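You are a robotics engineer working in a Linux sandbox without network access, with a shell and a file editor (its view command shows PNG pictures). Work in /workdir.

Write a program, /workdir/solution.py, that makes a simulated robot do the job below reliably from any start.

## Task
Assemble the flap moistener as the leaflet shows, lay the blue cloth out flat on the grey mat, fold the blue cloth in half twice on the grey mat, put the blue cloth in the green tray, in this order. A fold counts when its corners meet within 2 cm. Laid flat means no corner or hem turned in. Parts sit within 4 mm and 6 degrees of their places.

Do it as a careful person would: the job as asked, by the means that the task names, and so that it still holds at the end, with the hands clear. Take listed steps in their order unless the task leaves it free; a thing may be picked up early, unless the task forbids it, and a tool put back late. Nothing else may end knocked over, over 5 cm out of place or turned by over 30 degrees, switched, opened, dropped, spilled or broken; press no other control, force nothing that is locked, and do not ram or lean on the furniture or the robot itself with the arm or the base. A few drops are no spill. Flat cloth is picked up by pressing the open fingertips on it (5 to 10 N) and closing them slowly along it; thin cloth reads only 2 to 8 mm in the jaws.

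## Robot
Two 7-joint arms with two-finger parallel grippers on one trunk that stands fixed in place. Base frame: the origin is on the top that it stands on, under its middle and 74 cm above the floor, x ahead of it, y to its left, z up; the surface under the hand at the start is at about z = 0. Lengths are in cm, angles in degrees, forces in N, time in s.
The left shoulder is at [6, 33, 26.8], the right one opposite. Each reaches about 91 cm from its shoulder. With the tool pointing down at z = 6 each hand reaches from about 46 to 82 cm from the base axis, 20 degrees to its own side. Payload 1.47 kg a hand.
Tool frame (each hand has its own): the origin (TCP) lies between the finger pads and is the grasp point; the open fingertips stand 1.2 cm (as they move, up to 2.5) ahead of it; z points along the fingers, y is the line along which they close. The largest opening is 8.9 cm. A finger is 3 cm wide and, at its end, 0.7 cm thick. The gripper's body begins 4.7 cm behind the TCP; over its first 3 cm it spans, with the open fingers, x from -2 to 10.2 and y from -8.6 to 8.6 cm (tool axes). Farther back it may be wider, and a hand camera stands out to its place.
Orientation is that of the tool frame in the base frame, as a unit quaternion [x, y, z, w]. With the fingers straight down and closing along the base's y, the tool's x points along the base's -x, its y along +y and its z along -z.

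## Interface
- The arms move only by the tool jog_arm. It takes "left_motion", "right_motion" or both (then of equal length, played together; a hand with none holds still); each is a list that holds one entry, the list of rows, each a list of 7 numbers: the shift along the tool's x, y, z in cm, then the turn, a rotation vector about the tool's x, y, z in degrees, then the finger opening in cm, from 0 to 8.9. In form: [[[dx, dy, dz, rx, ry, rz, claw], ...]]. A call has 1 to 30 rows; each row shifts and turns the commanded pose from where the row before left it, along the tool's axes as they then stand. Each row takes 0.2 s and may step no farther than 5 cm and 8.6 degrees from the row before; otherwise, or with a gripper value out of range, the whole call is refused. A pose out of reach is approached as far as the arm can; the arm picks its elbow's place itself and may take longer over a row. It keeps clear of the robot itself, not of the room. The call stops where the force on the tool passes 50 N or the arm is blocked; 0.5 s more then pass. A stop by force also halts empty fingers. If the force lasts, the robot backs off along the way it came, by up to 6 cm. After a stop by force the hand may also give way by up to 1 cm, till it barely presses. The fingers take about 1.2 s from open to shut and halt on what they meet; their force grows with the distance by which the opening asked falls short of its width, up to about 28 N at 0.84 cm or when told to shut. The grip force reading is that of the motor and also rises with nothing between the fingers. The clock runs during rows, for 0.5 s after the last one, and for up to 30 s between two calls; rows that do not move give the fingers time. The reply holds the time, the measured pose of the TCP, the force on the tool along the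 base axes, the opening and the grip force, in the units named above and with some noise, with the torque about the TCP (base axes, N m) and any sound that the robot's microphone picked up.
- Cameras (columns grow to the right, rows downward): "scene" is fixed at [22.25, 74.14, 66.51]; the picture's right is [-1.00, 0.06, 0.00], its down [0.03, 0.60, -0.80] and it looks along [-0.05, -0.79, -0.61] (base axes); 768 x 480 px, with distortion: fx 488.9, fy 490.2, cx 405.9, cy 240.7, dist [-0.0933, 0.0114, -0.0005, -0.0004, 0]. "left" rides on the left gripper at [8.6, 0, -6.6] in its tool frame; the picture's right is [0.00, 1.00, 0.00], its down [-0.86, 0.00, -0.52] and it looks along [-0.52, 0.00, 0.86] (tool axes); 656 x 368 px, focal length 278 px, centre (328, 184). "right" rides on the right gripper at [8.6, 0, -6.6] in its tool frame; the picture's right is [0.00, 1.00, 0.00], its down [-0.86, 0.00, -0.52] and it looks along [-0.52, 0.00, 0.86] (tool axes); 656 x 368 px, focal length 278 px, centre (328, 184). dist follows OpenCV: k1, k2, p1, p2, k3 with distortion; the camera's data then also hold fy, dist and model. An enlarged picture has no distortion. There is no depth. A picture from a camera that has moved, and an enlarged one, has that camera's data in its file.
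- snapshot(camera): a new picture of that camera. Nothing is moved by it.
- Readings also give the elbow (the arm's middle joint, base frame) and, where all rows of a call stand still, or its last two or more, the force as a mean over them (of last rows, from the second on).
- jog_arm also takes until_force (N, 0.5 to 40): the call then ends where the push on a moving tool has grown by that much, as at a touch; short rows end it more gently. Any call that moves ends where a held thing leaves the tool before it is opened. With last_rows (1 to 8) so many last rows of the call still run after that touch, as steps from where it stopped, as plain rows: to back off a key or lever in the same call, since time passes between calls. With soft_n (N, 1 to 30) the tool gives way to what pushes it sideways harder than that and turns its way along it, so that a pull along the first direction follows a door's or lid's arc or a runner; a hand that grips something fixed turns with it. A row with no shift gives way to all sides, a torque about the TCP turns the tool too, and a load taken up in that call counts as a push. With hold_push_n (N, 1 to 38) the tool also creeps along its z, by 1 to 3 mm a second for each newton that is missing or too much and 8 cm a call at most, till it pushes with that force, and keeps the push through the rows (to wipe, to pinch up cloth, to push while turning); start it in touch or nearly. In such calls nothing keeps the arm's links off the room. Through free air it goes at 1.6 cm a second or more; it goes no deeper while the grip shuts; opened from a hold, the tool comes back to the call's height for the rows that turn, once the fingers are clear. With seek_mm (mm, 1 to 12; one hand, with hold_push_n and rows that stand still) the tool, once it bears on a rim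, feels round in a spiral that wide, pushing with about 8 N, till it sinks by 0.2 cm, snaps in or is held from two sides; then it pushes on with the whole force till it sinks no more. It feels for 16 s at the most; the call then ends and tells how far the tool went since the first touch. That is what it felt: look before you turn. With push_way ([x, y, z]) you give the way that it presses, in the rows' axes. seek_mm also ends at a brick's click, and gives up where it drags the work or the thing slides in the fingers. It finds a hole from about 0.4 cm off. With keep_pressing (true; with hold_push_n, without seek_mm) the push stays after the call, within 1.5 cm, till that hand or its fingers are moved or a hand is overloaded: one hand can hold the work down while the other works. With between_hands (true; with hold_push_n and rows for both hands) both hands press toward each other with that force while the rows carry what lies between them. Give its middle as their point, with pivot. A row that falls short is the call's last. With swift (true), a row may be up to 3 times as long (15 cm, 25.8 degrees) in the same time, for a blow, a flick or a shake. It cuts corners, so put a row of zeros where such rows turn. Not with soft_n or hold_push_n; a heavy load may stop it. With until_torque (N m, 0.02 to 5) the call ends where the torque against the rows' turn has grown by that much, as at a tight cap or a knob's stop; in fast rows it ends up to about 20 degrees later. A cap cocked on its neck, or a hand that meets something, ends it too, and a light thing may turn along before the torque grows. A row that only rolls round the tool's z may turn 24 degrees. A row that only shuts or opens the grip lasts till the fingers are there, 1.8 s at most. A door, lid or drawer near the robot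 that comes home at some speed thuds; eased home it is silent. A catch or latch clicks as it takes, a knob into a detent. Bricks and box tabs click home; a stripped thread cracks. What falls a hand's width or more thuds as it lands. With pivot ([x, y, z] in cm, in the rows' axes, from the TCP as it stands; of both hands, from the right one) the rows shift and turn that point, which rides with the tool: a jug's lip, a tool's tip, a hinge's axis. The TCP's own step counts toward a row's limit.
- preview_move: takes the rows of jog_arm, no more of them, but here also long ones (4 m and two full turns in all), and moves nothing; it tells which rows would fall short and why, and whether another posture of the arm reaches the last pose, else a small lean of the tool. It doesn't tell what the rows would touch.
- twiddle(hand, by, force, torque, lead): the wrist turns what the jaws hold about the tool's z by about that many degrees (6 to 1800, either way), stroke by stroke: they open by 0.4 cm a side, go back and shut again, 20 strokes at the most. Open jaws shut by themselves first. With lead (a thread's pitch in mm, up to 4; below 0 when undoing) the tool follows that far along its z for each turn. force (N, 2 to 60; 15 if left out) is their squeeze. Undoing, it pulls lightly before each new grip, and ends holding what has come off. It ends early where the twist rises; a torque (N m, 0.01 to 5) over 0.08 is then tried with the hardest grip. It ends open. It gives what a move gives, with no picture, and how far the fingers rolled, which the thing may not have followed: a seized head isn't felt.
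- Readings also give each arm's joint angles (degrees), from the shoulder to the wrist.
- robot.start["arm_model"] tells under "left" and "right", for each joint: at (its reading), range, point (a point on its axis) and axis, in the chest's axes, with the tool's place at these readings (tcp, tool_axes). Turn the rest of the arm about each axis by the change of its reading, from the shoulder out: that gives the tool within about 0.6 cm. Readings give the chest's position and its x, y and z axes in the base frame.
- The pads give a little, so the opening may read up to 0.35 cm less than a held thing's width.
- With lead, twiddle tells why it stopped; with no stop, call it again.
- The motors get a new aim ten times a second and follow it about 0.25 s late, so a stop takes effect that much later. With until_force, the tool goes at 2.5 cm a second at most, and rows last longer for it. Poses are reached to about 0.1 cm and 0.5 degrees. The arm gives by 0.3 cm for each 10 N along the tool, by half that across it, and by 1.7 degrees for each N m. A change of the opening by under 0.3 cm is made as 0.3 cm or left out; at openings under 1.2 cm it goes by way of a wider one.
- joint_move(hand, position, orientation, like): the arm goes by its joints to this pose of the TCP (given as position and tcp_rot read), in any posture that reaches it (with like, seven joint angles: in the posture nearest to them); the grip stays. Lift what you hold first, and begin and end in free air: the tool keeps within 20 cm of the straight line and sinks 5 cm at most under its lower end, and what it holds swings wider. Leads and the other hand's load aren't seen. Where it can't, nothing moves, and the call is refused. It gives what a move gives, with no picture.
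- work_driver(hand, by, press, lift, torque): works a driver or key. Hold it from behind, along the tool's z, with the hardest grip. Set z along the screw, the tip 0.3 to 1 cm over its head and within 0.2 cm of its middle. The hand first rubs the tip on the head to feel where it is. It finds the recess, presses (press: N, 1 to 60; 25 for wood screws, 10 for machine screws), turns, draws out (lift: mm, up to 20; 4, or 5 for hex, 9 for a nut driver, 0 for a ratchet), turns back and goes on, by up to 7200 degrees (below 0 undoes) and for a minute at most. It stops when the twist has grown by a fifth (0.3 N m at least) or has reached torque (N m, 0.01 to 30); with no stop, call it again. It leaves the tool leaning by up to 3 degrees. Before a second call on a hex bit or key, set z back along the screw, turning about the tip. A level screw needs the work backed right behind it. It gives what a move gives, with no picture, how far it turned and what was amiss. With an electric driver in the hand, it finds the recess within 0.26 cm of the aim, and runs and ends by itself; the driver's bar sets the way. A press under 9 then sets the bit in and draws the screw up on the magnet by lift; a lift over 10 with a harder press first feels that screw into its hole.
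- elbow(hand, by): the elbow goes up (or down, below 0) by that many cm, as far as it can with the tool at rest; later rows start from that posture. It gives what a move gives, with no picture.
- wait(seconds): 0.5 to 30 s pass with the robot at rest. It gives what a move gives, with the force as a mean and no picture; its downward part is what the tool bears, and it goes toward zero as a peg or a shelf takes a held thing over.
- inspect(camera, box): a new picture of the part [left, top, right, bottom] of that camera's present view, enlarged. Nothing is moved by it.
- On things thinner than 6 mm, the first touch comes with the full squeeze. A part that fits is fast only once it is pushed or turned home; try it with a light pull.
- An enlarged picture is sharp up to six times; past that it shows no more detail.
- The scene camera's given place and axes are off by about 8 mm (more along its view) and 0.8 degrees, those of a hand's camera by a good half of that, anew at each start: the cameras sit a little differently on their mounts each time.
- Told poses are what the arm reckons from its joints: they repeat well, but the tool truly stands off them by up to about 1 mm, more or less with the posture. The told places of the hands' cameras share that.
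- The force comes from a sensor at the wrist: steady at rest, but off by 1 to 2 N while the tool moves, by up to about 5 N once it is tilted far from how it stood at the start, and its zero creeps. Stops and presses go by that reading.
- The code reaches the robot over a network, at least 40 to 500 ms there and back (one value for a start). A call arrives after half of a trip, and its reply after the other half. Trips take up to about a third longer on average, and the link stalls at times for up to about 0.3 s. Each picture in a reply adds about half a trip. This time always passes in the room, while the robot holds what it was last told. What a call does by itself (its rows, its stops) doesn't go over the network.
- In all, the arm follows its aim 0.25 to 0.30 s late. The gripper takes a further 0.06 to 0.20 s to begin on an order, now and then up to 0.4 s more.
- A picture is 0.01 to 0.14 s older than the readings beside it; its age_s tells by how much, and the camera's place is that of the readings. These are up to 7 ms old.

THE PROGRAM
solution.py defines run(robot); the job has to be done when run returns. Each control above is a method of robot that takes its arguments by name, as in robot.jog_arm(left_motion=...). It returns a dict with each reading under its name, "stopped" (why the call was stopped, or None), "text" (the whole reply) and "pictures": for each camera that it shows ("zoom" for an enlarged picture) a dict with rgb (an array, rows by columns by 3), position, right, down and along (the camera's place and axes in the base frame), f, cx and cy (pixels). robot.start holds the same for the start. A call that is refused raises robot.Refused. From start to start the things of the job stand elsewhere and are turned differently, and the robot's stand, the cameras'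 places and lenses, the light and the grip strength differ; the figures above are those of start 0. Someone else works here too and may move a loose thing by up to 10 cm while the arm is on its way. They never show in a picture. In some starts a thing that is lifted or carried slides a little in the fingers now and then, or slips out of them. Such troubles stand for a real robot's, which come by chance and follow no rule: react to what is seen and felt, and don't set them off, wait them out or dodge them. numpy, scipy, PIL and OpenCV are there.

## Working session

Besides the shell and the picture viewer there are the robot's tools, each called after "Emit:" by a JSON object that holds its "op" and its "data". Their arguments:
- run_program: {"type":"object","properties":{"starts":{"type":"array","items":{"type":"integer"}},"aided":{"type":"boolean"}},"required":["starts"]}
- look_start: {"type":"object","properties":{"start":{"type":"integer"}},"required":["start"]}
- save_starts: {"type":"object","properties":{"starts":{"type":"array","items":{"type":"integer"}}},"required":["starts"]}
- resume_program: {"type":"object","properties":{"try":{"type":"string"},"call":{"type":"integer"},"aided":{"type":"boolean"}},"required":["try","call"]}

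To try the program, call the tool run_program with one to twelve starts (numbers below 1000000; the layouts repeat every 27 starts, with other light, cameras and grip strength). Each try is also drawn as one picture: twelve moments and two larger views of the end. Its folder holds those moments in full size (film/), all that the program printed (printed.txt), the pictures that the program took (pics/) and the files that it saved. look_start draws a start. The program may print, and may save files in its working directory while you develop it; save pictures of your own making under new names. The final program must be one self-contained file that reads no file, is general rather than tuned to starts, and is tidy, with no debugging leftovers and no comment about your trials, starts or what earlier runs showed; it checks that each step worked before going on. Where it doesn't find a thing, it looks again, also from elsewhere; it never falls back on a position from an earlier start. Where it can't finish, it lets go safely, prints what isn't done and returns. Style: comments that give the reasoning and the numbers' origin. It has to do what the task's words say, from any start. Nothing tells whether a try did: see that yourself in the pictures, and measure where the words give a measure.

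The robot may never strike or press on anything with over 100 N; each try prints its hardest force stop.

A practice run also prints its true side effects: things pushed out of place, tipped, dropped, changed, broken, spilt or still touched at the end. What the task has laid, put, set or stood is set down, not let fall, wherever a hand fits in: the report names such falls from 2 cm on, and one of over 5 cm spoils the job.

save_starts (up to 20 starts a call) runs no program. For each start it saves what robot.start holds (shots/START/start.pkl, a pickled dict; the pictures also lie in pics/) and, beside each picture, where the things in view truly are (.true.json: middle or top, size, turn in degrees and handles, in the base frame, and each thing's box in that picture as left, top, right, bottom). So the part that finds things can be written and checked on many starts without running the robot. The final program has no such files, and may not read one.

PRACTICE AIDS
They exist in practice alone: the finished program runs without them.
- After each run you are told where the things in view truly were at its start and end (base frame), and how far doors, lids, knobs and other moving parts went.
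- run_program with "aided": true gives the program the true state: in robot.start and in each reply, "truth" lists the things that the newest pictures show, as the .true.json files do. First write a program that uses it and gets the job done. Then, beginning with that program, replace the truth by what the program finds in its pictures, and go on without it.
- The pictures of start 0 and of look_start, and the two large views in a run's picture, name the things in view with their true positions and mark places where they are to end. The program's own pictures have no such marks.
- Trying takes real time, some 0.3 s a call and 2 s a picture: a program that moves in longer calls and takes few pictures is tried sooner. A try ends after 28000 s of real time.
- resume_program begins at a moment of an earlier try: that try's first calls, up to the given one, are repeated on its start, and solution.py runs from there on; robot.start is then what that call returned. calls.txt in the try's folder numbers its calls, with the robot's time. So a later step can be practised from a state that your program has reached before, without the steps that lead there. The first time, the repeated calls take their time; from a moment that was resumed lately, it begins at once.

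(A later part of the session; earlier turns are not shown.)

View /workdir/view/a.png

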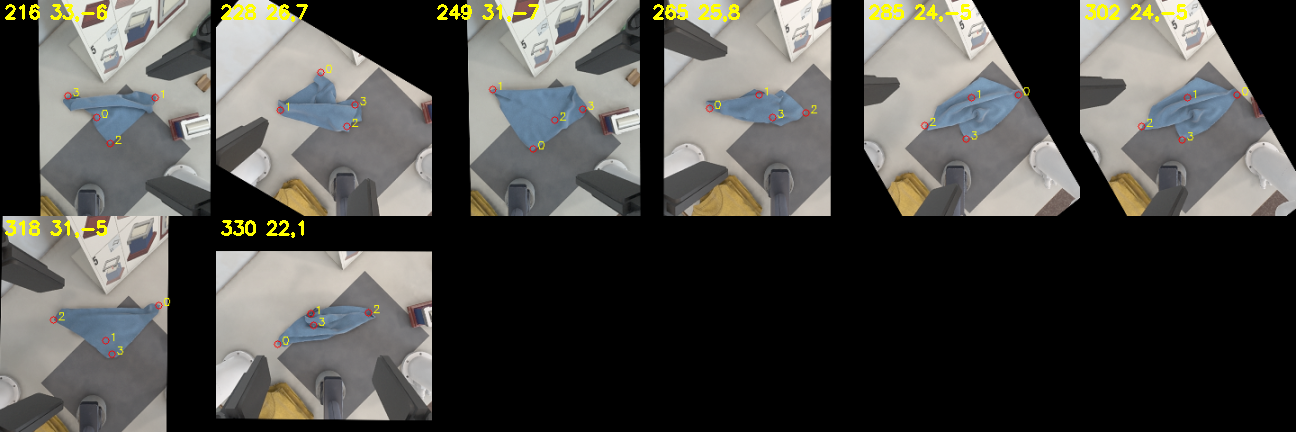

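```bash
cd /workdir; wc -l src/*; cat src/j_cloth.py
```

```text
   137 src/a_head.py
   172 src/b_arm.py
   339 src/c_robot.py
   143 src/d_camera.py
   205 src/e_room.py
   152 src/f_cloth_see.py
   139 src/g_pair.py
   351 src/h_parts.py
   437 src/i_assemble.py
   503 src/j_cloth.py
   311 src/k_fold.py
    43 src/m_run.py
  2932 total
# ---------------------------------------------------------------------------------------------
# Handling the cloth
# ---------------------------------------------------------------------------------------------

CLOTH_HOVER = 9.0        # clear of the crumpled cloth, which stands up to 6.5 high
HOLDING = 0.05           # the jaws read 0.00 when empty, about 0.1 on one layer
FIRM = 0.14              # and 0.16 or more on a tuft, which holds much better
LAYER = 0.16             # a layer's thickness under a fingertip, from the wrist's torque
# A pinch is the jaws' opening, and how far inside the cloth's edge the inner finger stands.
CORNER_PINCH = (3.0, 3.3)


class Grip:
    """A place to pinch. The inner finger stays there while the outer one gathers the cloth.

    With both fingers on the cloth (`layers` is 0), or with pads that rock, only the uppermost
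    layer comes up. To get them all, the outer finger has to scrape along the top beside them.
    """

    def __init__(self, edge, inward, pinch, layers=0, lean=(0.0, 0.0)):
        self.opening, self.depth = pinch
        self.inward, self.xy, self.lean = inward, edge + inward * self.depth, np.array(lean)
        self.sides, self.layers = (heading(inward) + 90, heading(inward) - 90), layers

    @classmethod
    def on(cls, corner):
        """A pinch creases the cloth for good, so it takes no more of a corner than it must."""
        return cls(corner.xy + corner.inward * max(corner.cut - 1.0, 0), corner.inward, CORNER_PINCH)

    def dip(self, opening):
        """The outward lean that has one fingertip (0.7 thick) on the layers and one on the top."""
        return min(np.degrees(self.layers * LAYER / (opening + 0.7)), 10.0)

    def spots(self, side):
        """Over the place, and down on it."""
        xy = self.xy - self.inward * self.opening / 2
        return (Spot(xy, CLOTH_HOVER, side, self.opening, self.lean),
                Spot(xy - unit(self.lean) * 0.8, 0, side, self.opening,
                     self.lean - self.inward * self.dip(self.opening), self.layers > 0))

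    def closing(self, p, r, opening):
        """The poses, 3 to a centimetre, in which the jaws shut about the inner fingertip."""
        def to_inner(gap):
            return np.array([0, np.sign(r[:2, 1] @ self.inward) * (gap + 0.7) / 2, tip_lead(opening)])

        path, inner = [], p + r @ to_inner(opening)
        for gap in (opening, *np.linspace(opening, 0, int(3 * opening)), 0):
            leaning = turn(at(left_of(self.inward), 0), self.dip(self.opening) - self.dip(gap)) @ r
            path.append((inner - leaning @ to_inner(gap), leaning, gap))
        return path


class ClothHands:
    """What the hands can do with the cloth: see it, pinch it, lead it and let it go."""

    def __init__(self, rig, mat, centre):
        self.rig, self.mat, self.centre = rig, mat, np.array(centre[:2])
        self.arms, self.planner = list(rig.arms.values()), Planner(rig)

    def masked(self, view):
        """The view less the moistener's well, which is as blue as the cloth."""
        well = self.rig.obstacles["well"]
        view.hide(well.centre + (well.corners() - well.centre) * 1.3)
        return view

    def look(self, size=30.0, level=0.2):
        """The cloth's outline, from as many views as it takes to see all round it."""
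        views, outline, distance = [], None, 46.0
        for _ in range(4):
            area = Box(self.centre, self.mat[2], size, size, 0).corners()[::2]
            try:
                views.insert(0, self.masked(self.rig.look_down(
                    area, distance, size < 30 and not views, views[0].pose()[0] if views else None)))
            except Trouble:
                distance = 52.0 if distance < 50 else 38.0
                continue
            outline, whole = trace_cloth(views, self.centre, 36, level)
            if outline is None:
                outline, distance = trace_cloth(views, (28, 0), 72, level)[0], 56.0
            if outline is not None:
                shift, self.centre = dist(outline.centre, self.centre), outline.centre
                if whole and shift < distance / 4:
                    break
        if outline is None:
            raise Trouble("the cloth is not to be seen")
        return outline

    def touch(self, arm, p):
        self.rig.move(arm, p - 0.8 * UP, step=0.3, until_force=3)

    def still_there(self, arm, outline):
        """Whether the cloth near this hand lies as it was seen: someone may have moved it."""
        view, near = self.masked(self.rig.look(arm)), outline.loop[::3]
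        out = -left_of(np.roll(near, -2, axis=0) - np.roll(near, 2, axis=0))
        out *= 1.6 / np.linalg.norm(out, axis=1, keepdims=True)
        inside = (near - out)[np.linalg.norm(near - arm.p[:2], axis=1) < 9]
        outside = (near + out)[np.linalg.norm(near - arm.p[:2], axis=1) < 6]
        right = []
        for points, blue in ((inside, True), (outside, False)):
            pixels = view.project(np.c_[points, np.full(len(points), 0.2)])
            seen = view.sample(navy(view), pixels[None])[0] > CLOTH_BLUE
            right.append((seen == blue)[view.shows(pixels)])
        self.agreement = [(len(r), np.mean(r) if len(r) else 1) for r in right]
        return all(len(r) < 6 or np.mean(r) > least for r, least in zip(right, (0.4, 0.3)))

    def pinch(self, grips, poses, outline):
        """Go to the first two stations, press the open fingertips on the cloth and close them."""
        rig, downs = self.rig, poses[1]
        self.planner.approach(poses)
        rig.move_both([{arm: (p + 2.5 * UP, r, claw) for arm, (p, r, claw) in downs.items()}])
        for arm in downs:
            self.touch(arm, downs[arm][0])
        if not self.still_there(arm, outline):
            raise Trouble("the cloth has been moved")
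        for arm, (p, r, opening) in downs.items():
            inward = at(grips[arm].inward, 0)
            for wider in (0.0, 0.6, 1.2):
                if wider:
                    rig.move(arm, at(p, p[2] + 1.2), r, opening + wider)
                    rig.move(arm, arm.aim_p + inward * wider)
                    self.touch(arm, p + inward * wider)
                rig.jog({arm: grips[arm].closing(arm.aim_p, arm.aim_r, arm.claw)}, hold_push_n=8)
                self.pinched(arm, wider)
                if arm.opening > FIRM:
                    break
            if arm.opening < HOLDING:
                raise Trouble(f"the {arm.name} hand does not catch the cloth")
            if grips[arm].layers > 1 and self.left_behind(arm, grips[arm]) > 2:
                raise Trouble(f"the {arm.name} hand has missed a layer")

    def left_behind(self, arm, grip):
        """How much of the place where the pinched edge lay is still blue."""
        marks = [grip.xy - grip.inward * (grip.depth - s) + left_of(grip.inward) * t * min(s, 1) / 2
                 for s in np.arange(0.4, grip.depth - 2.2, 0.1) for t in (-1, -0.5, 0, 0.5, 1)]
        view = self.masked(self.rig.look(arm, Box(grip.xy, 0, 12, 12, 0).corners()))
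        pixels = view.project(np.c_[marks, np.full(len(marks), 0.1)])
        blue = (view.sample(navy(view), pixels[None])[0] > CLOTH_BLUE)[view.shows(pixels)]
        return blue.sum() / max(len(blue), 8)

    def pinched(self, arm, wider):
        pass

    def lead(self, poses, step=3.0):
        """Take the holding hands through these stations."""
        stopped = self.rig.move_both(poses, step)
        if stopped or any(arm.opening < HOLDING for arm in poses[0]):
            raise Trouble(stopped or "the cloth slipped out of the fingers")

    def release(self, arms, away=None):
        """Open these hands and lift them off the cloth, on to the station `away` if one is given."""
        rig = self.rig
        rig.jog({arm: [(arm.aim_p, arm.aim_r, max(arm.claw, 3.0))] for arm in arms})
        for arm in arms:
            arm.busy = False
        stations = [{arm: (arm.aim_p - 4 * arm.aim_r[:, 2], arm.aim_r, arm.claw) for arm in arms}]
        if away is not None:
            stations.append({arm: (*away[arm][:2], arm.claw) for arm in arms})
        with contextlib.suppress(Trouble):
            rig.move_both(stations, 4.0)
        for arm in arms:
            rig.withdraw(arm, 6.0)

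    def stroke(self, edge, inward, depth):
        """Smooth a curled corner: one fingertip holds the cloth `depth` inside it, and the other
        brushes outward over it as the jaws open. False if no hand gets there."""
        narrow = 1.2
        found = self.planner.one_hand([(0, [Spot(edge + inward * (depth - opening / 2), z, side, opening)
                                    for z, opening in ((7, narrow), (0, narrow), (0, FULL_OPEN),
                                                       (7, FULL_OPEN))])
                               for side in (heading(inward) + 90, heading(inward) - 90)])
        if found is None:
            return False
        arm, poses, _ = found
        self.planner.approach(poses)
        # Leaning by 3 degrees puts the push on the holding finger; else the cloth slides along.
        p, r = poses[1][arm][0], turn(at(left_of(inward), 0), 3) @ poses[1][arm][1]
        self.rig.move(arm, p + 2.5 * UP, r)
        self.touch(arm, p)
        start, outward = arm.aim_p, r[:, 1] * -np.sign(r[:2, 1] @ inward)
        self.rig.jog({arm: [(start + outward * (opening - narrow) / 2
                             + r[:, 2] * (tip_lead(narrow) - tip_lead(opening)), r, opening)
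                            for opening in (narrow, *np.linspace(narrow, FULL_OPEN, 12), FULL_OPEN)]},
                     hold_push_n=4)
        self.release([arm], poses[-1])
        return True

    def slide(self, outline, goal, swing):
        """Slide the cloth's middle to `goal`, and turn it, with the open fingertips pressed on it.

        They press near the edge that leads, so as to draw the cloth rather than push it, and so
        far to the side that the pull itself turns it (0.38 sides is a square's mean radius).
        For a large turn they press in the middle, which only a folded cloth stands.
        """
        middle = outline.quad().mean(axis=0)
        onward, ways, spin = unit(goal - middle), [], abs(swing) > 25
        aside = np.clip(-0.38 ** 2 * outline.area * np.radians(swing) / (dist(goal, middle) + 1), -8, 8)
        leads = [onward * ahead + left_of(onward) * aside for ahead in np.arange(18, 0, -0.5)]
        lead = next((lead for lead in leads if not spin and min(
            outline.depth(middle + lead + left_of(onward) * s) for s in (-5, 5)) > 2), np.zeros(2))
        for share, side in itertools.product((1, 0.7, 0.4, 0), range(0, 360, 90)):
            ways.append((1 - share + side % 180 / 200, [
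                Spot(middle + (goal - middle) * s + way(heading(lead) + swing * s) * np.hypot(*lead) * share,
                     z, heading(onward) + side + swing * s, FULL_OPEN)
                for s, z in ((0, 7), (0, 0), (0.5, 0), (1, 0), (1, 7))]))
        found = self.planner.one_hand(ways, -2.0)
        if found is None:
            raise Trouble("no hand can slide the cloth")
        arm, poses, _ = found
        self.planner.approach(poses)
        p, r, _ = poses[1][arm]
        self.rig.move(arm, p + 2.5 * UP, r)
        self.touch(arm, p)
        path, offset = [(arm.aim_p, arm.aim_r, FULL_OPEN)], arm.aim_p - p
        for end, end_r, _ in (pose[arm] for pose in poses[2:4]):
            count = int(max(dist(end + offset, path[-1][0]), abs(swing) / 9)) + 1
            path += self.rig.line(path[-1], (end + offset, end_r, FULL_OPEN), count=count)
        self.rig.jog({arm: path}, hold_push_n=4)
        self.centre = goal
        self.release([arm], poses[-1])


class Spreader(ClothHands):
    """Lays the cloth out.

    Hung from one point, its lowest point is a corner. Trailed so over the mat, it shows two
    opposite corners; drawn taut by those, it lies down as a triangle whose short sides are hems;
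    drawn taut by a hem, it lies down flat.
    """

    HELD_IN = CORNER_PINCH[1] / np.sqrt(2)     # a held corner's place, in from each hem

    def __init__(self, rig, mat, centre):
        super().__init__(rig, mat, centre)
        self.home = mat[:2]                    # the cloth is spread near here
        self.head = None                       # where it was let go, if it was last trailed
        self.widest, self.stuck, self.trails = 0.0, 0, 0

    def ease(self, xy):
        """0 where a hand can come straight down; below that, by how many cm it is hemmed in."""
        point = at(xy, 1)[None]
        return min(0, dist(xy, (0, 0)) - 17, *(dist(xy, arm.base) - 22 for arm in self.arms),
                   *(thing.distance(point)[0] - 7 for thing in self.rig.obstacles.values()))

    def free(self, points):
        """How far cloth that lay on these points would be from things, robot and the top's edge."""
        feet = np.vstack([MAST[:1]] + [arm.shape[:1] for arm in self.arms])
        edge = (points[:, :2] - self.mat[:2]) @ self.rig.obstacles["wall"].normal + EDGE_FROM_MAT
        return min(gap(np.c_[points, 0 * points[:, 0]], feet), edge.min(),
                   *(thing.distance(points).min() - 1 for thing in self.rig.obstacles.values()))

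    def on_mat(self, along, across):
        """The point this far from the mat's middle along it, and across it toward the wall."""
        back = self.rig.obstacles["wall"].normal
        return self.mat[:2] + along * left_of(back) + across * back

    def room_for(self, middle, toward, length, depth):
        marks = np.linspace(-0.5, 0.5, 11)
        cover = np.array([(x * depth, y * length, 0.5) for x in marks for y in marks])
        return self.free(placed(cover, (*middle, toward)))

    def beds(self, by_hem):
        """Places to lay the square or the triangle, best first: (cost, middle, travel heading).

        The hands' next work will be at its corners, so those have to be easy to get at.
        """
        length, depth = (CLOTH_SIDE, CLOTH_SIDE) if by_hem else (38.0, 22.0)
        beds, home = [], self.home
        for u, v, toward in itertools.product(range(-12, 13, 3), range(-9, 19, 3),
                                              range(0, 360, 90 if by_hem else 45)):
            middle, toward = self.on_mat(u, v), self.mat[2] + toward
            ahead, aside = way(toward) * (depth / 2 - 2), way(toward + 90) * (length / 2 - 2)
            corners = [middle + a * ahead + b * aside * (a > 0 or by_hem)
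                       for a in (1, -1) for b in (1, -1)]
            if self.room_for(middle, toward, length, depth) > 2.5:
                beds.append((dist(middle, home) / 20 - sum(map(self.ease, corners)) / 3, middle, toward))
        return sorted(beds, key=lambda bed: bed[0])[:60]

    def abreast(self, middle, across, span, z, cameras, twist=0.0):
        """A station of both hands; `across` is the heading from the right one to the left one.

        With a twist of 45 the jaws close along the diagonals of a cloth that lies to the left
        of that heading.
        """
        return {arm: Spot(middle + sign * way(across) * span / 2, z, across + camera + sign * twist)
                for arm, sign, camera in zip(self.arms, (1, -1), cameras)}

    def laying(self, bed, across, cameras, run_up, span):
        """Stations from hanging to lying. The way follows the curve in which the cloth trails
        over the mat, so that it is drawn a little all the while and its corners straighten."""
        by_hem, toward = span < CLOTH_SIDE, way(bed[2])
        hang = CLOTH_SIDE - self.HELD_IN if by_hem else 22.0
        end = bed[1] + toward * (CLOTH_SIDE / 2 - self.HELD_IN if by_hem else 10)
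        twist = 45 * by_hem * np.sign(way(across + 90) @ -toward)
        return [self.abreast(end - toward * back, across, span - 0.4 * share, z, cameras, twist * share)
                for back, z, share in ((hang + run_up, hang + 4, 0), (hang - 3, hang - 4, 0),
                                       (0.45 * hang, 0.55 * hang, 0.2), (3, 4.5, 0.8), (0, 0.6, 1))]

    def lifting(self, holds, hanging, cameras):
        """Stations from holds {arm: (point, side)} to the station where the cloth hangs."""
        (left, _), (right, _) = (holds[arm] for arm in self.arms)
        high = [hanging[arm].tip for arm in self.arms]
        across, middle = heading(left - right), (left + right)[:2] / 2
        swing, goal = wrap(heading(high[0] - high[1]) - across), (high[0] + high[1])[:2] / 2
        span = min(dist(left, right) - 1.0, dist(*high))
        first = self.abreast(middle, across, span, max(left[2], 12), cameras)
        return [{arm: Spot(spot.tip, spot.tip[2], spot.side + wrap(holds[arm][1] - spot.side) / 2)
                 for arm, spot in first.items()},
                self.abreast((middle + goal) / 2, across + swing / 2, span, max(left[2], 26), cameras),
                self.abreast(goal, across + swing, span, high[0][2], cameras)]

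    def best_bed(self, beds, holds, span, inside=0, before=(), floor=-9.0):
        """(score, poses up to hanging, how to lay) for hands that hold the cloth at these places.

        `inside` is above 0 if the cloth had better lie to the left of the way from the right hand
        to the left one, and its size is what the other side costs.
        """
        best, plan = (floor, None, None), self.planner.plan
        start = heading(holds[self.arms[0]][0] - holds[self.arms[1]][0])
        choices = [[c for c in (0, 180) if abs(wrap(holds[arm][1] - start - c)) < 100]
                   for arm in self.arms]
        options = []
        for bed, sense, run_up in itertools.product(beds, (90, -90), (8, 4)):
            swing = abs(wrap(bed[2] + sense - start))
            cost = bed[0] + swing / 300 + (8 - run_up) / 10 + abs(inside) * (inside * sense < 0)
            if swing < 125:
                options.append((cost, bed, bed[2] + sense, run_up))
        for cost, bed, across, run_up in sorted(options, key=lambda option: option[0]):
            for cameras in itertools.product(*choices):
                if 2.0 - cost < best[0] + 0.2:
                    return best
                lay = self.laying(bed, across, cameras, run_up, span)
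                below = np.linspace(*(at(spot.tip, 3) for spot in lay[0].values()), 9)
                if self.free(below) < 1 or plan(lay[::-1], best[0] + cost + 0.1)[1] is None:
                    continue
                way_up = [*before, *self.lifting(holds, lay[0], cameras)]
                score, poses = plan(way_up + lay, best[0] + cost + 0.1)
                if poses is not None and self.planner.passable(poses):
                    best = (score - cost, poses[:len(way_up)], (bed, across, cameras, run_up))
        return best

    def stretch(self, across):
        """Draw the hands apart until the cloth is taut; returns the span that it then has."""
        left, right = self.arms
        slack = (right.force - left.force)[:2] @ way(across) / 2
        for _ in range(4):
            count = int((39 - dist(left.tips(), right.tips())) / 0.8)
            self.rig.jog({arm: [(arm.aim_p + at(way(across), 0) * sign * 0.4 * (k + 1), arm.aim_r, 0)
                                for k in range(max(count, 1))]
                          for arm, sign in ((left, 1), (right, -1))}, until_force=2.5)
            pull = (right.force - left.force)[:2] @ way(across) / 2 - slack
            if min(left.opening, right.opening) < HOLDING:
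                break
            if pull > 0.6:
                # The cloth gives by about 0.8 cm for each newton.
                return dist(left.tips(), right.tips()) - 0.8 * min(pull, 2.0) + 0.2
        raise Trouble("the cloth does not come taut")

    def spread(self, outline, first, last, span, turn_over=False):
        """Take two corners, about this far apart once taut, and lay the cloth from them.

        False if the hands cannot.
        """
        keep = -3.0 if turn_over else 0.5 * (span < CLOTH_SIDE)
        best, beds = (-9.0, None), self.beds(span < CLOTH_SIDE)
        for corners, inside in (((last, first), 1), ((first, last), -1)):
            grips = dict(zip(self.arms, map(Grip.on, corners)))
            for sides in itertools.product(*(grip.sides for grip in grips.values())):
                down = [dict(zip(self.arms, spots)) for spots in zip(
                    *(grip.spots(side) for grip, side in zip(grips.values(), sides)))]
                if self.planner.plan(down)[1] is not None:
                    holds = {arm: (at(grips[arm].xy, 0), side) for arm, side in zip(self.arms, sides)}
                    score, poses, how = self.best_bed(
                        beds, holds, span, inside * keep, down, best[0])
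                    if poses is not None:
                        best = (score, poses, how, grips)
        if best[1] is None:
            return False
        _, poses, how, grips = best
        self.pinch(grips, poses, outline)
        self.lead(poses[2:], 4.0)
        expected, span = span, self.stretch(how[1])
        poses = self.planner.plan(self.laying(*how, span), -3.0)[1]
        if (poses is None or (span < CLOTH_SIDE) != (expected < CLOTH_SIDE)
                or not self.planner.passable(poses)):
            holds = {arm: (arm.tips(), side_of(arm.r)) for arm in self.arms}
            _, way_up, how = self.best_bed(self.beds(span < CLOTH_SIDE), holds, span)
            if way_up is None:
                raise Trouble("the hands have no room to lay the cloth")
            poses = way_up + self.planner.plan(self.laying(*how, span), -20.0)[1]
        self.lead(poses, 2.0)
        self.centre = how[0][1]
        self.release(self.arms, poses[-3])
        return True

    def trailing(self, arm, tip, side, before=()):
        """(score, poses) for lifting the cloth from there and trailing it, 40 cm long, on the top.

        It is to lie crosswise before the robot, with one end handy for each arm.
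        """
        lines, best = [], (-9.0, None)
        for u, v, slant, sense in itertools.product((-8, -4, 0, 4, 8), range(-12, 25, 6),
                                                    (-40, -20, 0, 20, 40), (90, -90)):
            middle, onward = self.on_mat(u, v), way(sense + slant)
            start, end = middle - onward * 21, middle + onward * 19
            if self.free(np.linspace(at(start, 1), at(end, 1), 9)) > 6:
                lines.append((abs(v) / 25 + abs(u) / 50 + abs(slant) / 80 + dist(tip[:2], start) / 100
                              - (self.ease(start + 3 * onward) + self.ease(end)) / 3, start, onward))
        for cost, start, onward in sorted(lines, key=lambda line: line[0])[:60]:
            for swing in (0, 60, -60):
                if 2.0 - cost - abs(swing) / 200 < best[0] + 0.2:
                    continue
                spots = [*before, Spot(tip, max(tip[2], 14), side),
                         Spot((tip[:2] + start) / 2, max(tip[2], 30), side + swing / 2),
                         *(Spot(start + onward * s, z, side + swing)
                           for s, z in ((0, 39), (14, 28), (28, 14), (38, 4), (40, 1)))]
                score, poses = self.planner.plan([{arm: spot} for spot in spots], best[0] + cost)
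                if poses is not None and self.planner.passable(poses):
                    best = max(best, (score - cost - abs(swing) / 200, poses), key=lambda b: b[0])
        return best

    def lay_trail(self, arm, poses):
        self.lead(poses, 3.5)
        self.head = arm.tips()[:2]
        self.centre = (self.head + poses[-5][arm][0][:2]) / 2
        self.release([arm], poses[-3])

    def trail(self, outline, skip):
        """Take the likeliest of the cloth's own corners, but for the first few, and trail it."""
        def promise(corner):
            if self.head is not None:
                return dist(corner.xy, self.head)
            return (min(*corner.legs, 7) / 7 - corner.oddness()
                    + dist(corner.xy, outline.centre) / 8)

        corners = sorted(outline.corners, key=promise, reverse=True)
        for corner in corners[skip:] + corners[:skip]:
            grip = Grip.on(corner)
            _, poses, arm = max(((*self.trailing(arm, at(grip.xy, 0), side, grip.spots(side)), arm)
                                 for arm in self.arms for side in grip.sides
                                 if self.planner.plan([{arm: s} for s in grip.spots(side)])[1]),
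                                key=lambda option: option[0], default=(0, None, None))
            if poses is not None:
                self.pinch({arm: grip}, poses, outline)
                return self.lay_trail(arm, poses[2:])
        raise Trouble("no hand can take the cloth where it lies")

    def put_down(self):
        """After trouble: let go of the cloth, first trailing it on the top if it hangs."""
        self.planner.known.clear()
        busy = [arm for arm in self.arms if arm.busy]
        high = [arm for arm in busy if arm.opening > HOLDING and arm.claw == 0 and arm.tips()[2] > 6]
        if len(busy) > len(high[:1]):
            self.release([arm for arm in busy if arm not in high[:1]])
        for arm in high[:1]:
            with contextlib.suppress(Trouble):
                poses = self.trailing(arm, arm.tips(), side_of(arm.r))[1]
                if poses is not None:
                    self.rig.make_way(self.rig.other(arm), np.vstack(
                        [self.rig.bulk(arm, arm.posture(*pose[arm][:2])) for pose in poses]))
                    self.lay_trail(arm, poses)
            if arm.busy:
                with contextlib.suppress(Trouble):
                    self.rig.move(arm, at(arm.aim_p, 4), step=2, until_force=5)
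                self.release([arm])
        self.rig.regroup()

    def overhang(self, points):
        """How far these points stand out over the mat's edges."""
        local = (np.asarray(points) - self.mat[:2]) @ turn(UP, self.mat[2])[:2, :2]
        return float((np.abs(local) - np.divide(MAT_SIZE, 2)).max())

    def smooth(self, outline, least):
        """Stroke the corners of which more than `least` is missing; tells for each if it was."""
        quad, done = outline.quad(), []
        for corner in quad:
            cut, diagonal = -outline.depth(corner), unit(quad.mean(axis=0) - corner)
            # A flap's tip lies mirrored in its crease, and the stroke has to begin beyond it.
            crease = outline.loop[np.linalg.norm(outline.loop - corner, axis=1).argmin()]
            inward = unit(diagonal + unit(crease - corner) * np.clip(cut - 1.5, 0, 2))
            if cut > least:
                done.append(self.stroke(corner, inward, max(2 * cut + 3.2, 6.5)))
        return done

    def open_out(self, outline):
        """One step toward lying flat: spread the cloth by two corners, or else trail it by one."""
        share, ends = outline.area / CLOTH_SIDE ** 2, outline.ends()
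        self.stuck += 1
        if share > min(self.widest + 0.05, 0.8):
            self.widest, self.stuck = share, 0
        if self.head is not None and dist(ends[0].xy, ends[1].xy) > 31:
            pairs = [(*ends, 34.0)]
        elif self.head is None and share > 0.33 and self.stuck < 3:
            pairs = [(a, b, 24.0) for doubt, a, b in outline.hems()[:4] if doubt < 1 + share]
        else:
            pairs = []
        # What strokes have not cured is tucked under, and will lie on top once it is turned over.
        if any(self.spread(outline, *pair, share > 0.9) for pair in pairs):
            self.head = None
        else:
            self.widest, self.stuck, self.trails = 0.0, 0, self.trails + 1
            self.trail(outline, self.trails % 3 == 0 and self.head is None)
```

```bash
cd /workdir; cat src/k_fold.py src/m_run.py
```

```text
# ---------------------------------------------------------------------------------------------
# Folding the cloth
# ---------------------------------------------------------------------------------------------

# Pinches for one, two and four layers: the more there are, the more cloth it takes to get the
# undermost off the mat.
FOLD_PINCHES = {1: (4.2, 3.0), 2: (5.8, 3.9), 4: (6.5, 4.5)}
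CREASE_PINCH = (4.2, 2.8)
BEYOND = {1: 0.5, 2: 0.3}
TRAY_ON = 0.5
LIMIT = 2.0
AMPLE = 1.3      # a plan with this score needs no bettering


def rectangle_at(middle, along, length, width):
    """The corners of a rectangle, anticlockwise."""
    signs = np.array([(-1, -1), (1, -1), (1, 1), (-1, 1)])
    return middle + signs * (length / 2, width / 2) @ np.array([along, left_of(along)])


def cover_of(quad, count):
    """A grid of points over a rectangle, from edge to edge."""
    return np.linspace(np.linspace(quad[0], quad[1], count),
                       np.linspace(quad[3], quad[2], count), count).reshape(-1, 2)


def normals_of(quad):
    """The directions from a rectangle's middle to its four sides."""
    return [unit(quad[k] + quad[k - 1] - 2 * quad.mean(axis=0)) for k in range(4)]


def turned(vectors, angle):
    return [way(heading(vector) + angle) for vector in vectors]


class Folder(Spreader):
    """Folds the flat cloth twice and puts it in the tray.

    `ways` are the directions of the folds made so far. The four corners end in a stack in the
    direction of their sum, and a pinch of that stack keeps them together on the way to the tray.
    """

    # A held corner's way over to the opposite one, as shares of the length, of the height that a
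    # taut cloth would allow and of the tilt. Staying under that height spares the lower half.
    ARC = ((0.04, 0.2, 0), (0.22, 0.68, 0.15), (0.48, 0.92, 0.4), (0.72, 0.75, 0.7),
           (0.92, 0.3, 0.95), (1, 0, 1))
    # Tilted outward by 35 degrees at the end, the jaws lay the pinched tip down pointing the
    # right way. Where there is no room for that, they tilt less or askew: (cost, outward, aside).
    TILTS = sorted(((35 - tilt) / 35 + abs(aside) / 80, tilt, aside)
                   for tilt in (35, 23, 12, 0) for aside in (0, 14, -14, 28, -28))

    def __init__(self, rig, mat, centre):
        super().__init__(rig, mat, centre)
        self.begin([])

    def begin(self, ways):
        """Note that the cloth has these folds now, and that nothing has been done to it since."""
        self.ways, self.strokes, self.slides = ways, 0, 0
        self.was_on_mat = self.carried = self.hemmed_in = False

    def size(self):
        """The cloth's extent along the first fold's direction, and across it."""
        return CLOTH_SIDE / np.array([1 + (len(self.ways) > 0), 1 + (len(self.ways) > 1)])

    # ---- plans ----

    def grip_at(self, quad, index, out, crease):
        """The grip on a corner of a cloth that is to be folded toward `out`."""
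        corner, middle = quad[index], quad.mean(axis=0)
        edges = [unit(quad[k % 4] - corner) for k in (index + 1, index - 1)]
        if crease is None or (corner - middle) @ crease < 0:
            layers = 1 if crease is None else 2
            return Grip(corner, unit(sum(edges)), FOLD_PINCHES[layers], layers)
        # At the crease the jaws close along it. The hands are 11 cm apart: this one leans away.
        along, across = sorted(edges, key=lambda edge: -abs(edge @ out))
        return Grip(corner + across * 1.8, along, CREASE_PINCH, 2, crease * 18)

    def arc(self, grip, goal, side, tilt):
        """The spots of a hand that lays one corner on another, lets go and backs off."""
        out, low = -goal.inward, 1.6 + 0.2 * grip.layers
        end, lean = goal.xy + out * BEYOND[grip.layers], grip.lean + tilt @ np.array([out, left_of(out)])
        swing, radius = wrap(heading(out) - heading(grip.inward)), dist(grip.xy, end) / 2
        spots = [Spot(grip.xy + (end - grip.xy) * share, low + height * (radius - low),
                      side + swing * share, 0, grip.lean + (lean - grip.lean) * part, share == 1)
                 for share, height, part in self.ARC]
        back = from_rotvec(at(left_of(lean), 0)) @ UP * 3
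        return [*grip.spots(side), *spots, Spot(end, low - 0.4, side + swing, 1.5, lean, True),
                Spot(end + back[:2], low + back[2], side + swing, 1.5, lean, True),
                Spot(end + back[:2], 9, side + swing, 1.5, lean / 2)]

    def arcs(self, arm, grip, goal, floor):
        """(cost, spots) of the best few arcs on which this hand could take that corner over."""
        found = []
        for side in grip.sides:
            if self.planner.plan([{arm: grip.spots(side)[1]}], floor)[1]:
                arcs = ((cost, self.arc(grip, goal, side, tilt)) for cost, *tilt in self.TILTS)
                found += itertools.islice((
                    (cost, spots) for cost, spots in arcs
                    if self.planner.plan([{arm: spot} for spot in spots[7:10]], floor + cost)[1]), 5)
        return found

    def plan_fold(self, quad, ways, floor):
        """(score, poses, grips, direction) of the best next fold, made with both hands."""
        best, crease = (floor, None, None, None), -ways[0] if ways else None
        for out in [out for out in normals_of(quad) if not ways or abs(out @ crease) < 0.5]:
            order, grips = np.argsort(quad @ out), [self.grip_at(quad, k, out, crease) for k in range(4)]
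            goals = {held: next(k for k in order[2:] if (k - held) % 2) for held in order[:2]}
            folded = np.array([(corner + quad[goals.get(k, k)]) / 2 for k, corner in enumerate(quad)])
            astray = 6 * self.off_mat(folded)
            for held in (order[:2], order[1::-1]) if best[0] + astray < AMPLE else ():
                choices = []
                for arm, k in zip(self.arms, held):
                    choices.append(self.arcs(arm, grips[k], grips[goals[k]], best[0] + astray)
                                   if all(choices) else [])
                for (a, left), (b, right) in sorted(itertools.product(*choices),
                                                    key=lambda pair: pair[0][0] + pair[1][0]):
                    cost = astray + max(a, b) + min(a, b) / 2
                    spots = [dict(zip(self.arms, both)) for both in zip(left, right)]
                    if self.planner.plan(spots[7:8], best[0] + cost + 0.05)[1] is None:
                        continue
                    score, poses = self.planner.plan(spots, best[0] + cost + 0.05)
                    if poses is not None and self.planner.passable(poses):
                        best = (score - cost, poses, dict(zip(self.arms, (grips[k] for k in held))), out)
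        return best

    def plan_carry(self, quad, ways, floor):
        """(score, poses, grips, direction) for one hand to take the cloth to the tray.

        It is drawn down along the tray's diagonal, where the jaws have most room to open.
        """
        best, middle, tray = (floor, None, None, None), quad.mean(axis=0), self.rig.obstacles["tray"]
        corner = max(quad, key=lambda corner: corner @ sum(ways))
        grip = Grip(corner, unit(middle - corner), FOLD_PINCHES[4], 4)
        ahead = dist(grip.xy, middle)
        hang = ahead + dist(corner, middle)
        for arm, side in itertools.product(self.arms, grip.sides):
            lifting = [*grip.spots(side), Spot(grip.xy + grip.inward, 5, side),
                       Spot(grip.xy + grip.inward * hang * 0.6, hang + 4, side)]
            most, lift = self.planner.plan([{arm: spot} for spot in lifting], best[0] + 0.05)
            for onward in turned([tray.axes[:, 0], tray.axes[:, 1], -tray.axes[:, 0],
                                  -tray.axes[:, 1]], 45) if lift else ():
                end = tray.centre[:2] + onward * (ahead + TRAY_ON)
                swing = wrap(heading(onward) - heading(-grip.inward))
                laying = [Spot(end - onward * back, z, side + swing) for back, z in (
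                    (hang + 1, hang + 5), (hang + 0.5, hang + 0.5), (0.55 * hang, 0.7 * hang),
                    (2, 5), (0, 1.0))]
                score, lay = self.planner.plan([{arm: spot} for spot in laying], best[0] + 0.05)
                score = min(score, most) - abs(swing) / 400
                if lay is not None and score > best[0]:
                    best = (score, lift + lay, {arm: grip}, onward)
        return best

    def plan_next(self, quad, ways, floor):
        return (self.plan_carry if len(ways) == 2 else self.plan_fold)(quad, ways, floor)

    def off_mat(self, quad):
        """The share of a rectangle that does not lie on the mat."""
        local = (cover_of(quad, 24) - self.mat[:2]) @ turn(UP, self.mat[2])[:2, :2]
        return float(np.mean((np.abs(local) > np.divide(MAT_SIZE, 2)).any(axis=1)))

    def site(self, now, floor=-4.0):
        """(corners, ways) at the place that best suits the next step; None if none beats `floor`.

        Where the robot stands close to the mat, the part that is to be lifted may have to
        overhang it.
        """
        options, best = [], (floor, None)
        for u, v, angle in itertools.product(range(-20, 21, 2), range(-12, 13, 2),
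                                             range(0, 360, 45) if self.ways else (-15, 0, 15)):
            middle, toward = self.on_mat(u, v), self.mat[2] + angle
            place = rectangle_at(middle, way(toward), *self.size())
            swing = wrap(toward - heading(self.ways[0])) if self.ways else 0
            cost = (3 * self.off_mat(place) + dist(middle, now) / 100
                    + (abs(swing) / 300 if self.ways else abs(angle) / 50))
            options.append((cost, place, turned(self.ways, swing)))
        for cost, place, ways in sorted(options, key=lambda option: option[0]):
            least = max(best[0] + cost + 0.15, -1.5)
            if least > AMPLE or cost > 1.6:
                break
            cover = cover_of(place, 9)
            if self.free(np.c_[cover, np.full(len(cover), 0.5)]) > 1.0:
                score, poses = self.plan_next(place, ways, least)[:2]
                if poses is not None:
                    best = (score - cost, (place, ways))
        return best[1]

    # ---- moves ----

    def fold(self, outline, poses, grips, out):
        """Both hands take the corners of one edge and lay them on those of the opposite one."""
        rig, quad = self.rig, outline.quad()
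        self.pinch(grips, poses, outline)
        for arm, grip in grips.items():
            # What was pinched off the planned place is to land mirrored in the fold.
            miss = arm.tips()[:2] - grip.xy
            for pose, share in zip(poses[2:], [share for share, _, _ in self.ARC] + [1] * 3):
                p, r, claw = pose[arm]
                pose[arm] = (p + at(miss - 2 * share * (miss @ out) * out, 0), r, claw)
        self.begin([*self.ways, out])
        self.centre = quad.mean(axis=0) + out * np.ptp(quad @ out) / 4
        self.lead(poses[2:-3], 2.0)
        # The jaws open only a little, and slowly, so that they do not flick the corners.
        rig.jog({arm: rig.line((arm.aim_p, arm.aim_r, 0), pose, count=4) + [pose] * 2
                 for arm, pose in poses[-3].items()})
        for arm in self.arms:
            arm.busy = False
        rig.move_both(poses[-2:-1], 1.0)
        rig.move_both(poses[-1:])

    def carry(self, outline, poses, grips, onward):
        """One hand takes the stack of corners and draws the cloth down into the tray."""
        arm, ways = next(iter(grips)), self.ways
        self.pinch(grips, poses[:4], outline)
        self.begin([])
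        self.lead(poses[2:4], 2.0)
        hanging = np.array([(x, 0, z, 2.0) for x in (-6, 0, 6) for z in (8, 17)])
        self.rig.travel(arm, *poses[4][arm], load=hanging)
        self.centre = self.rig.obstacles["tray"].centre[:2]
        self.lead(poses[5:], 1.5)
        self.release([arm])
        self.begin(turned(ways, heading(onward) - heading(sum(ways))))
        self.was_on_mat = self.carried = True

    def bring(self, outline, place, ways):
        """Slide the cloth to this place; the first time, to the nearest one wholly on the mat."""
        axes, middle = turn(UP, self.mat[2])[:2, :2], place.mean(axis=0)
        if not self.was_on_mat:
            place = place if ways else rectangle_at(middle, way(self.mat[2]), *self.size())
            most = np.divide(MAT_SIZE, 2) - np.abs((place - middle) @ axes).max(axis=0) - 0.8
            middle = self.mat[:2] + axes @ np.clip((middle - self.mat[:2]) @ axes, -most, most)
        swing = (wrap(heading(ways[0]) - heading(self.ways[0])) if ways else
                 wrap(heading(normals_of(place)[0]) - heading(normals_of(outline.quad())[0]), 90))
        self.slides += 1
        self.slide(outline, middle, swing)
        # A corner that was out of the hands' reach gets its strokes at the new place.
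        self.ways, self.strokes = ways, self.strokes * (not self.hemmed_in or self.slides > 2)
        self.hemmed_in = False

    # ---- checks ----

    def misfit(self, outline):
        """By how much the outline's worst side differs from that of the cloth as it should lie."""
        quad = outline.quad()
        first = self.ways[0] if self.ways else normals_of(quad)[0]
        edges = np.roll(quad, -1, axis=0) - quad
        wanted = [self.size()[int(abs(unit(edge) @ first) < 0.7)] for edge in edges]
        return float(np.abs(sides_of(quad) - wanted).max())

    def neaten(self, outline):
        """Stroke out the corners that may be curled; False once there is no more to be done."""
        quad, self.strokes = outline.quad(), self.strokes + 1
        if not self.ways and self.strokes < 4:
            # A flat corner shows up to 0.6 short.
            done = self.smooth(outline, 0.9 if self.strokes > 1 else 0.65)
            self.hemmed_in = not all(done)
            return any(done)
        if not self.ways or self.strokes > 1:
            return False
        # A curl in an upper layer does not show in the outline: all that were pinched are stroked.
        pinched = sorted(quad, key=lambda corner: -corner @ sum(self.ways))[:3 - len(self.ways)]
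        return any([self.stroke(corner, unit(quad.mean(axis=0) - corner), 6.5 + self.carried)
                    for corner in pinched])

    def step(self):
        """Look at the cloth and do the one thing that it needs next; True once it is in the tray."""
        folds = len(self.ways)
        outline = self.look((34, 29.9, 22)[folds], (0.2, 0.4, 0.7)[folds] + 0.4 * self.carried)
        quad, share = outline.quad(), outline.area / self.size().prod()
        self.ways = [max(normals_of(quad), key=lambda normal: normal @ old) for old in self.ways]
        shapely = share > 0.9 and self.misfit(outline) < (LIMIT if folds else 1.5)
        if shapely and self.neaten(outline):
            return False
        flawed = share < 0.97 or min(map(outline.depth, quad)) < (-2.5 if folds else -1.2)
        if not shapely or (flawed and not self.hemmed_in):
            self.begin([])
            self.open_out(outline)
            return False
        if folds == 2:
            tray = find_tray(self.rig, [])
            self.planner.known.clear()
            if self.carried and tray.inside(quad).min() > 1.0:
                return True
        self.was_on_mat |= not flawed and self.overhang(quad) < (0.3 if self.slides < 2 else 1.5)
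        score, *plan = self.plan_next(quad, self.ways, -1.5)
        # A slide has to be worth its while, and more so each time.
        enough = score - 3 * self.off_mat(quad) + 0.25 * (1 + self.slides) ** 2
        better = None if self.carried else self.site(
            outline.centre, enough if self.was_on_mat and plan[0] else -4.0)
        if better is not None:
            self.bring(outline, *better)
        elif plan[0] is None:
            raise Trouble("the hands have no room for the cloth's next step")
        else:
            (self.carry if folds == 2 else self.fold)(outline, *plan)
        return False

    def put_away(self):
        site = self.site(self.mat[:2])
        if site is not None:
            self.home = site[0].mean(axis=0)
        for _ in range(ROUNDS):
            try:
                if self.step():
                    return
            except Trouble as trouble:
                print(f"cloth: {trouble}; looking again")
                self.put_down()
        raise Trouble("the cloth is not folded in the tray")


ROUNDS = 30


# ---------------------------------------------------------------------------------------------
# The job
# ---------------------------------------------------------------------------------------------

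def find_heap(rig, mat, views):
    """The box round the crumpled cloth, as the survey shows it or else as closer views do."""
    for bearing in range(0, 360, 90):
        heap = patch(views, navy, 0.9, 3.3, 70)
        if heap is not None:
            return heap
        views = views + [rig.look_down(Box(mat[:2] + 15 * way(bearing), 0, 20, 20, 0).corners()[::2], 50)]
    raise Trouble("the cloth is not to be seen")


def hands_clear(rig):
    """Set down whatever is still held, and lift both hands well off the things."""
    for arm in rig.arms.values():
        if arm.busy:
            with contextlib.suppress(Trouble):
                rig.move(arm, at(arm.aim_p, min(arm.aim_p[2], 3)), step=0.5, until_force=4)
            rig.jog({arm: [(arm.aim_p, arm.aim_r, min(arm.opening + 2, FULL_OPEN))]})
        arm.busy = False
        rig.withdraw(arm, 15.0)


def run(robot):
    rig = Rig(robot)
    undone = ["assemble the flap moistener", "lay the cloth flat, fold it and put it in the tray"]
    try:
        mat, views = survey(rig)
        find_tray(rig, views)
        assembly = Assembly(rig, mat, views)
        rig.obstacles["cloth"] = find_heap(rig, mat, views)
        assembly.build()
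        undone.pop(0)
        Folder(rig, mat, rig.obstacles.pop("cloth").centre).put_away()
        undone.pop(0)
    except (Trouble, robot.Refused) as trouble:
        print(f"Giving up: {trouble}.")
    hands_clear(rig)
    print("Not done: " + "; ".join(undone) + "." if undone else "Done.")
```

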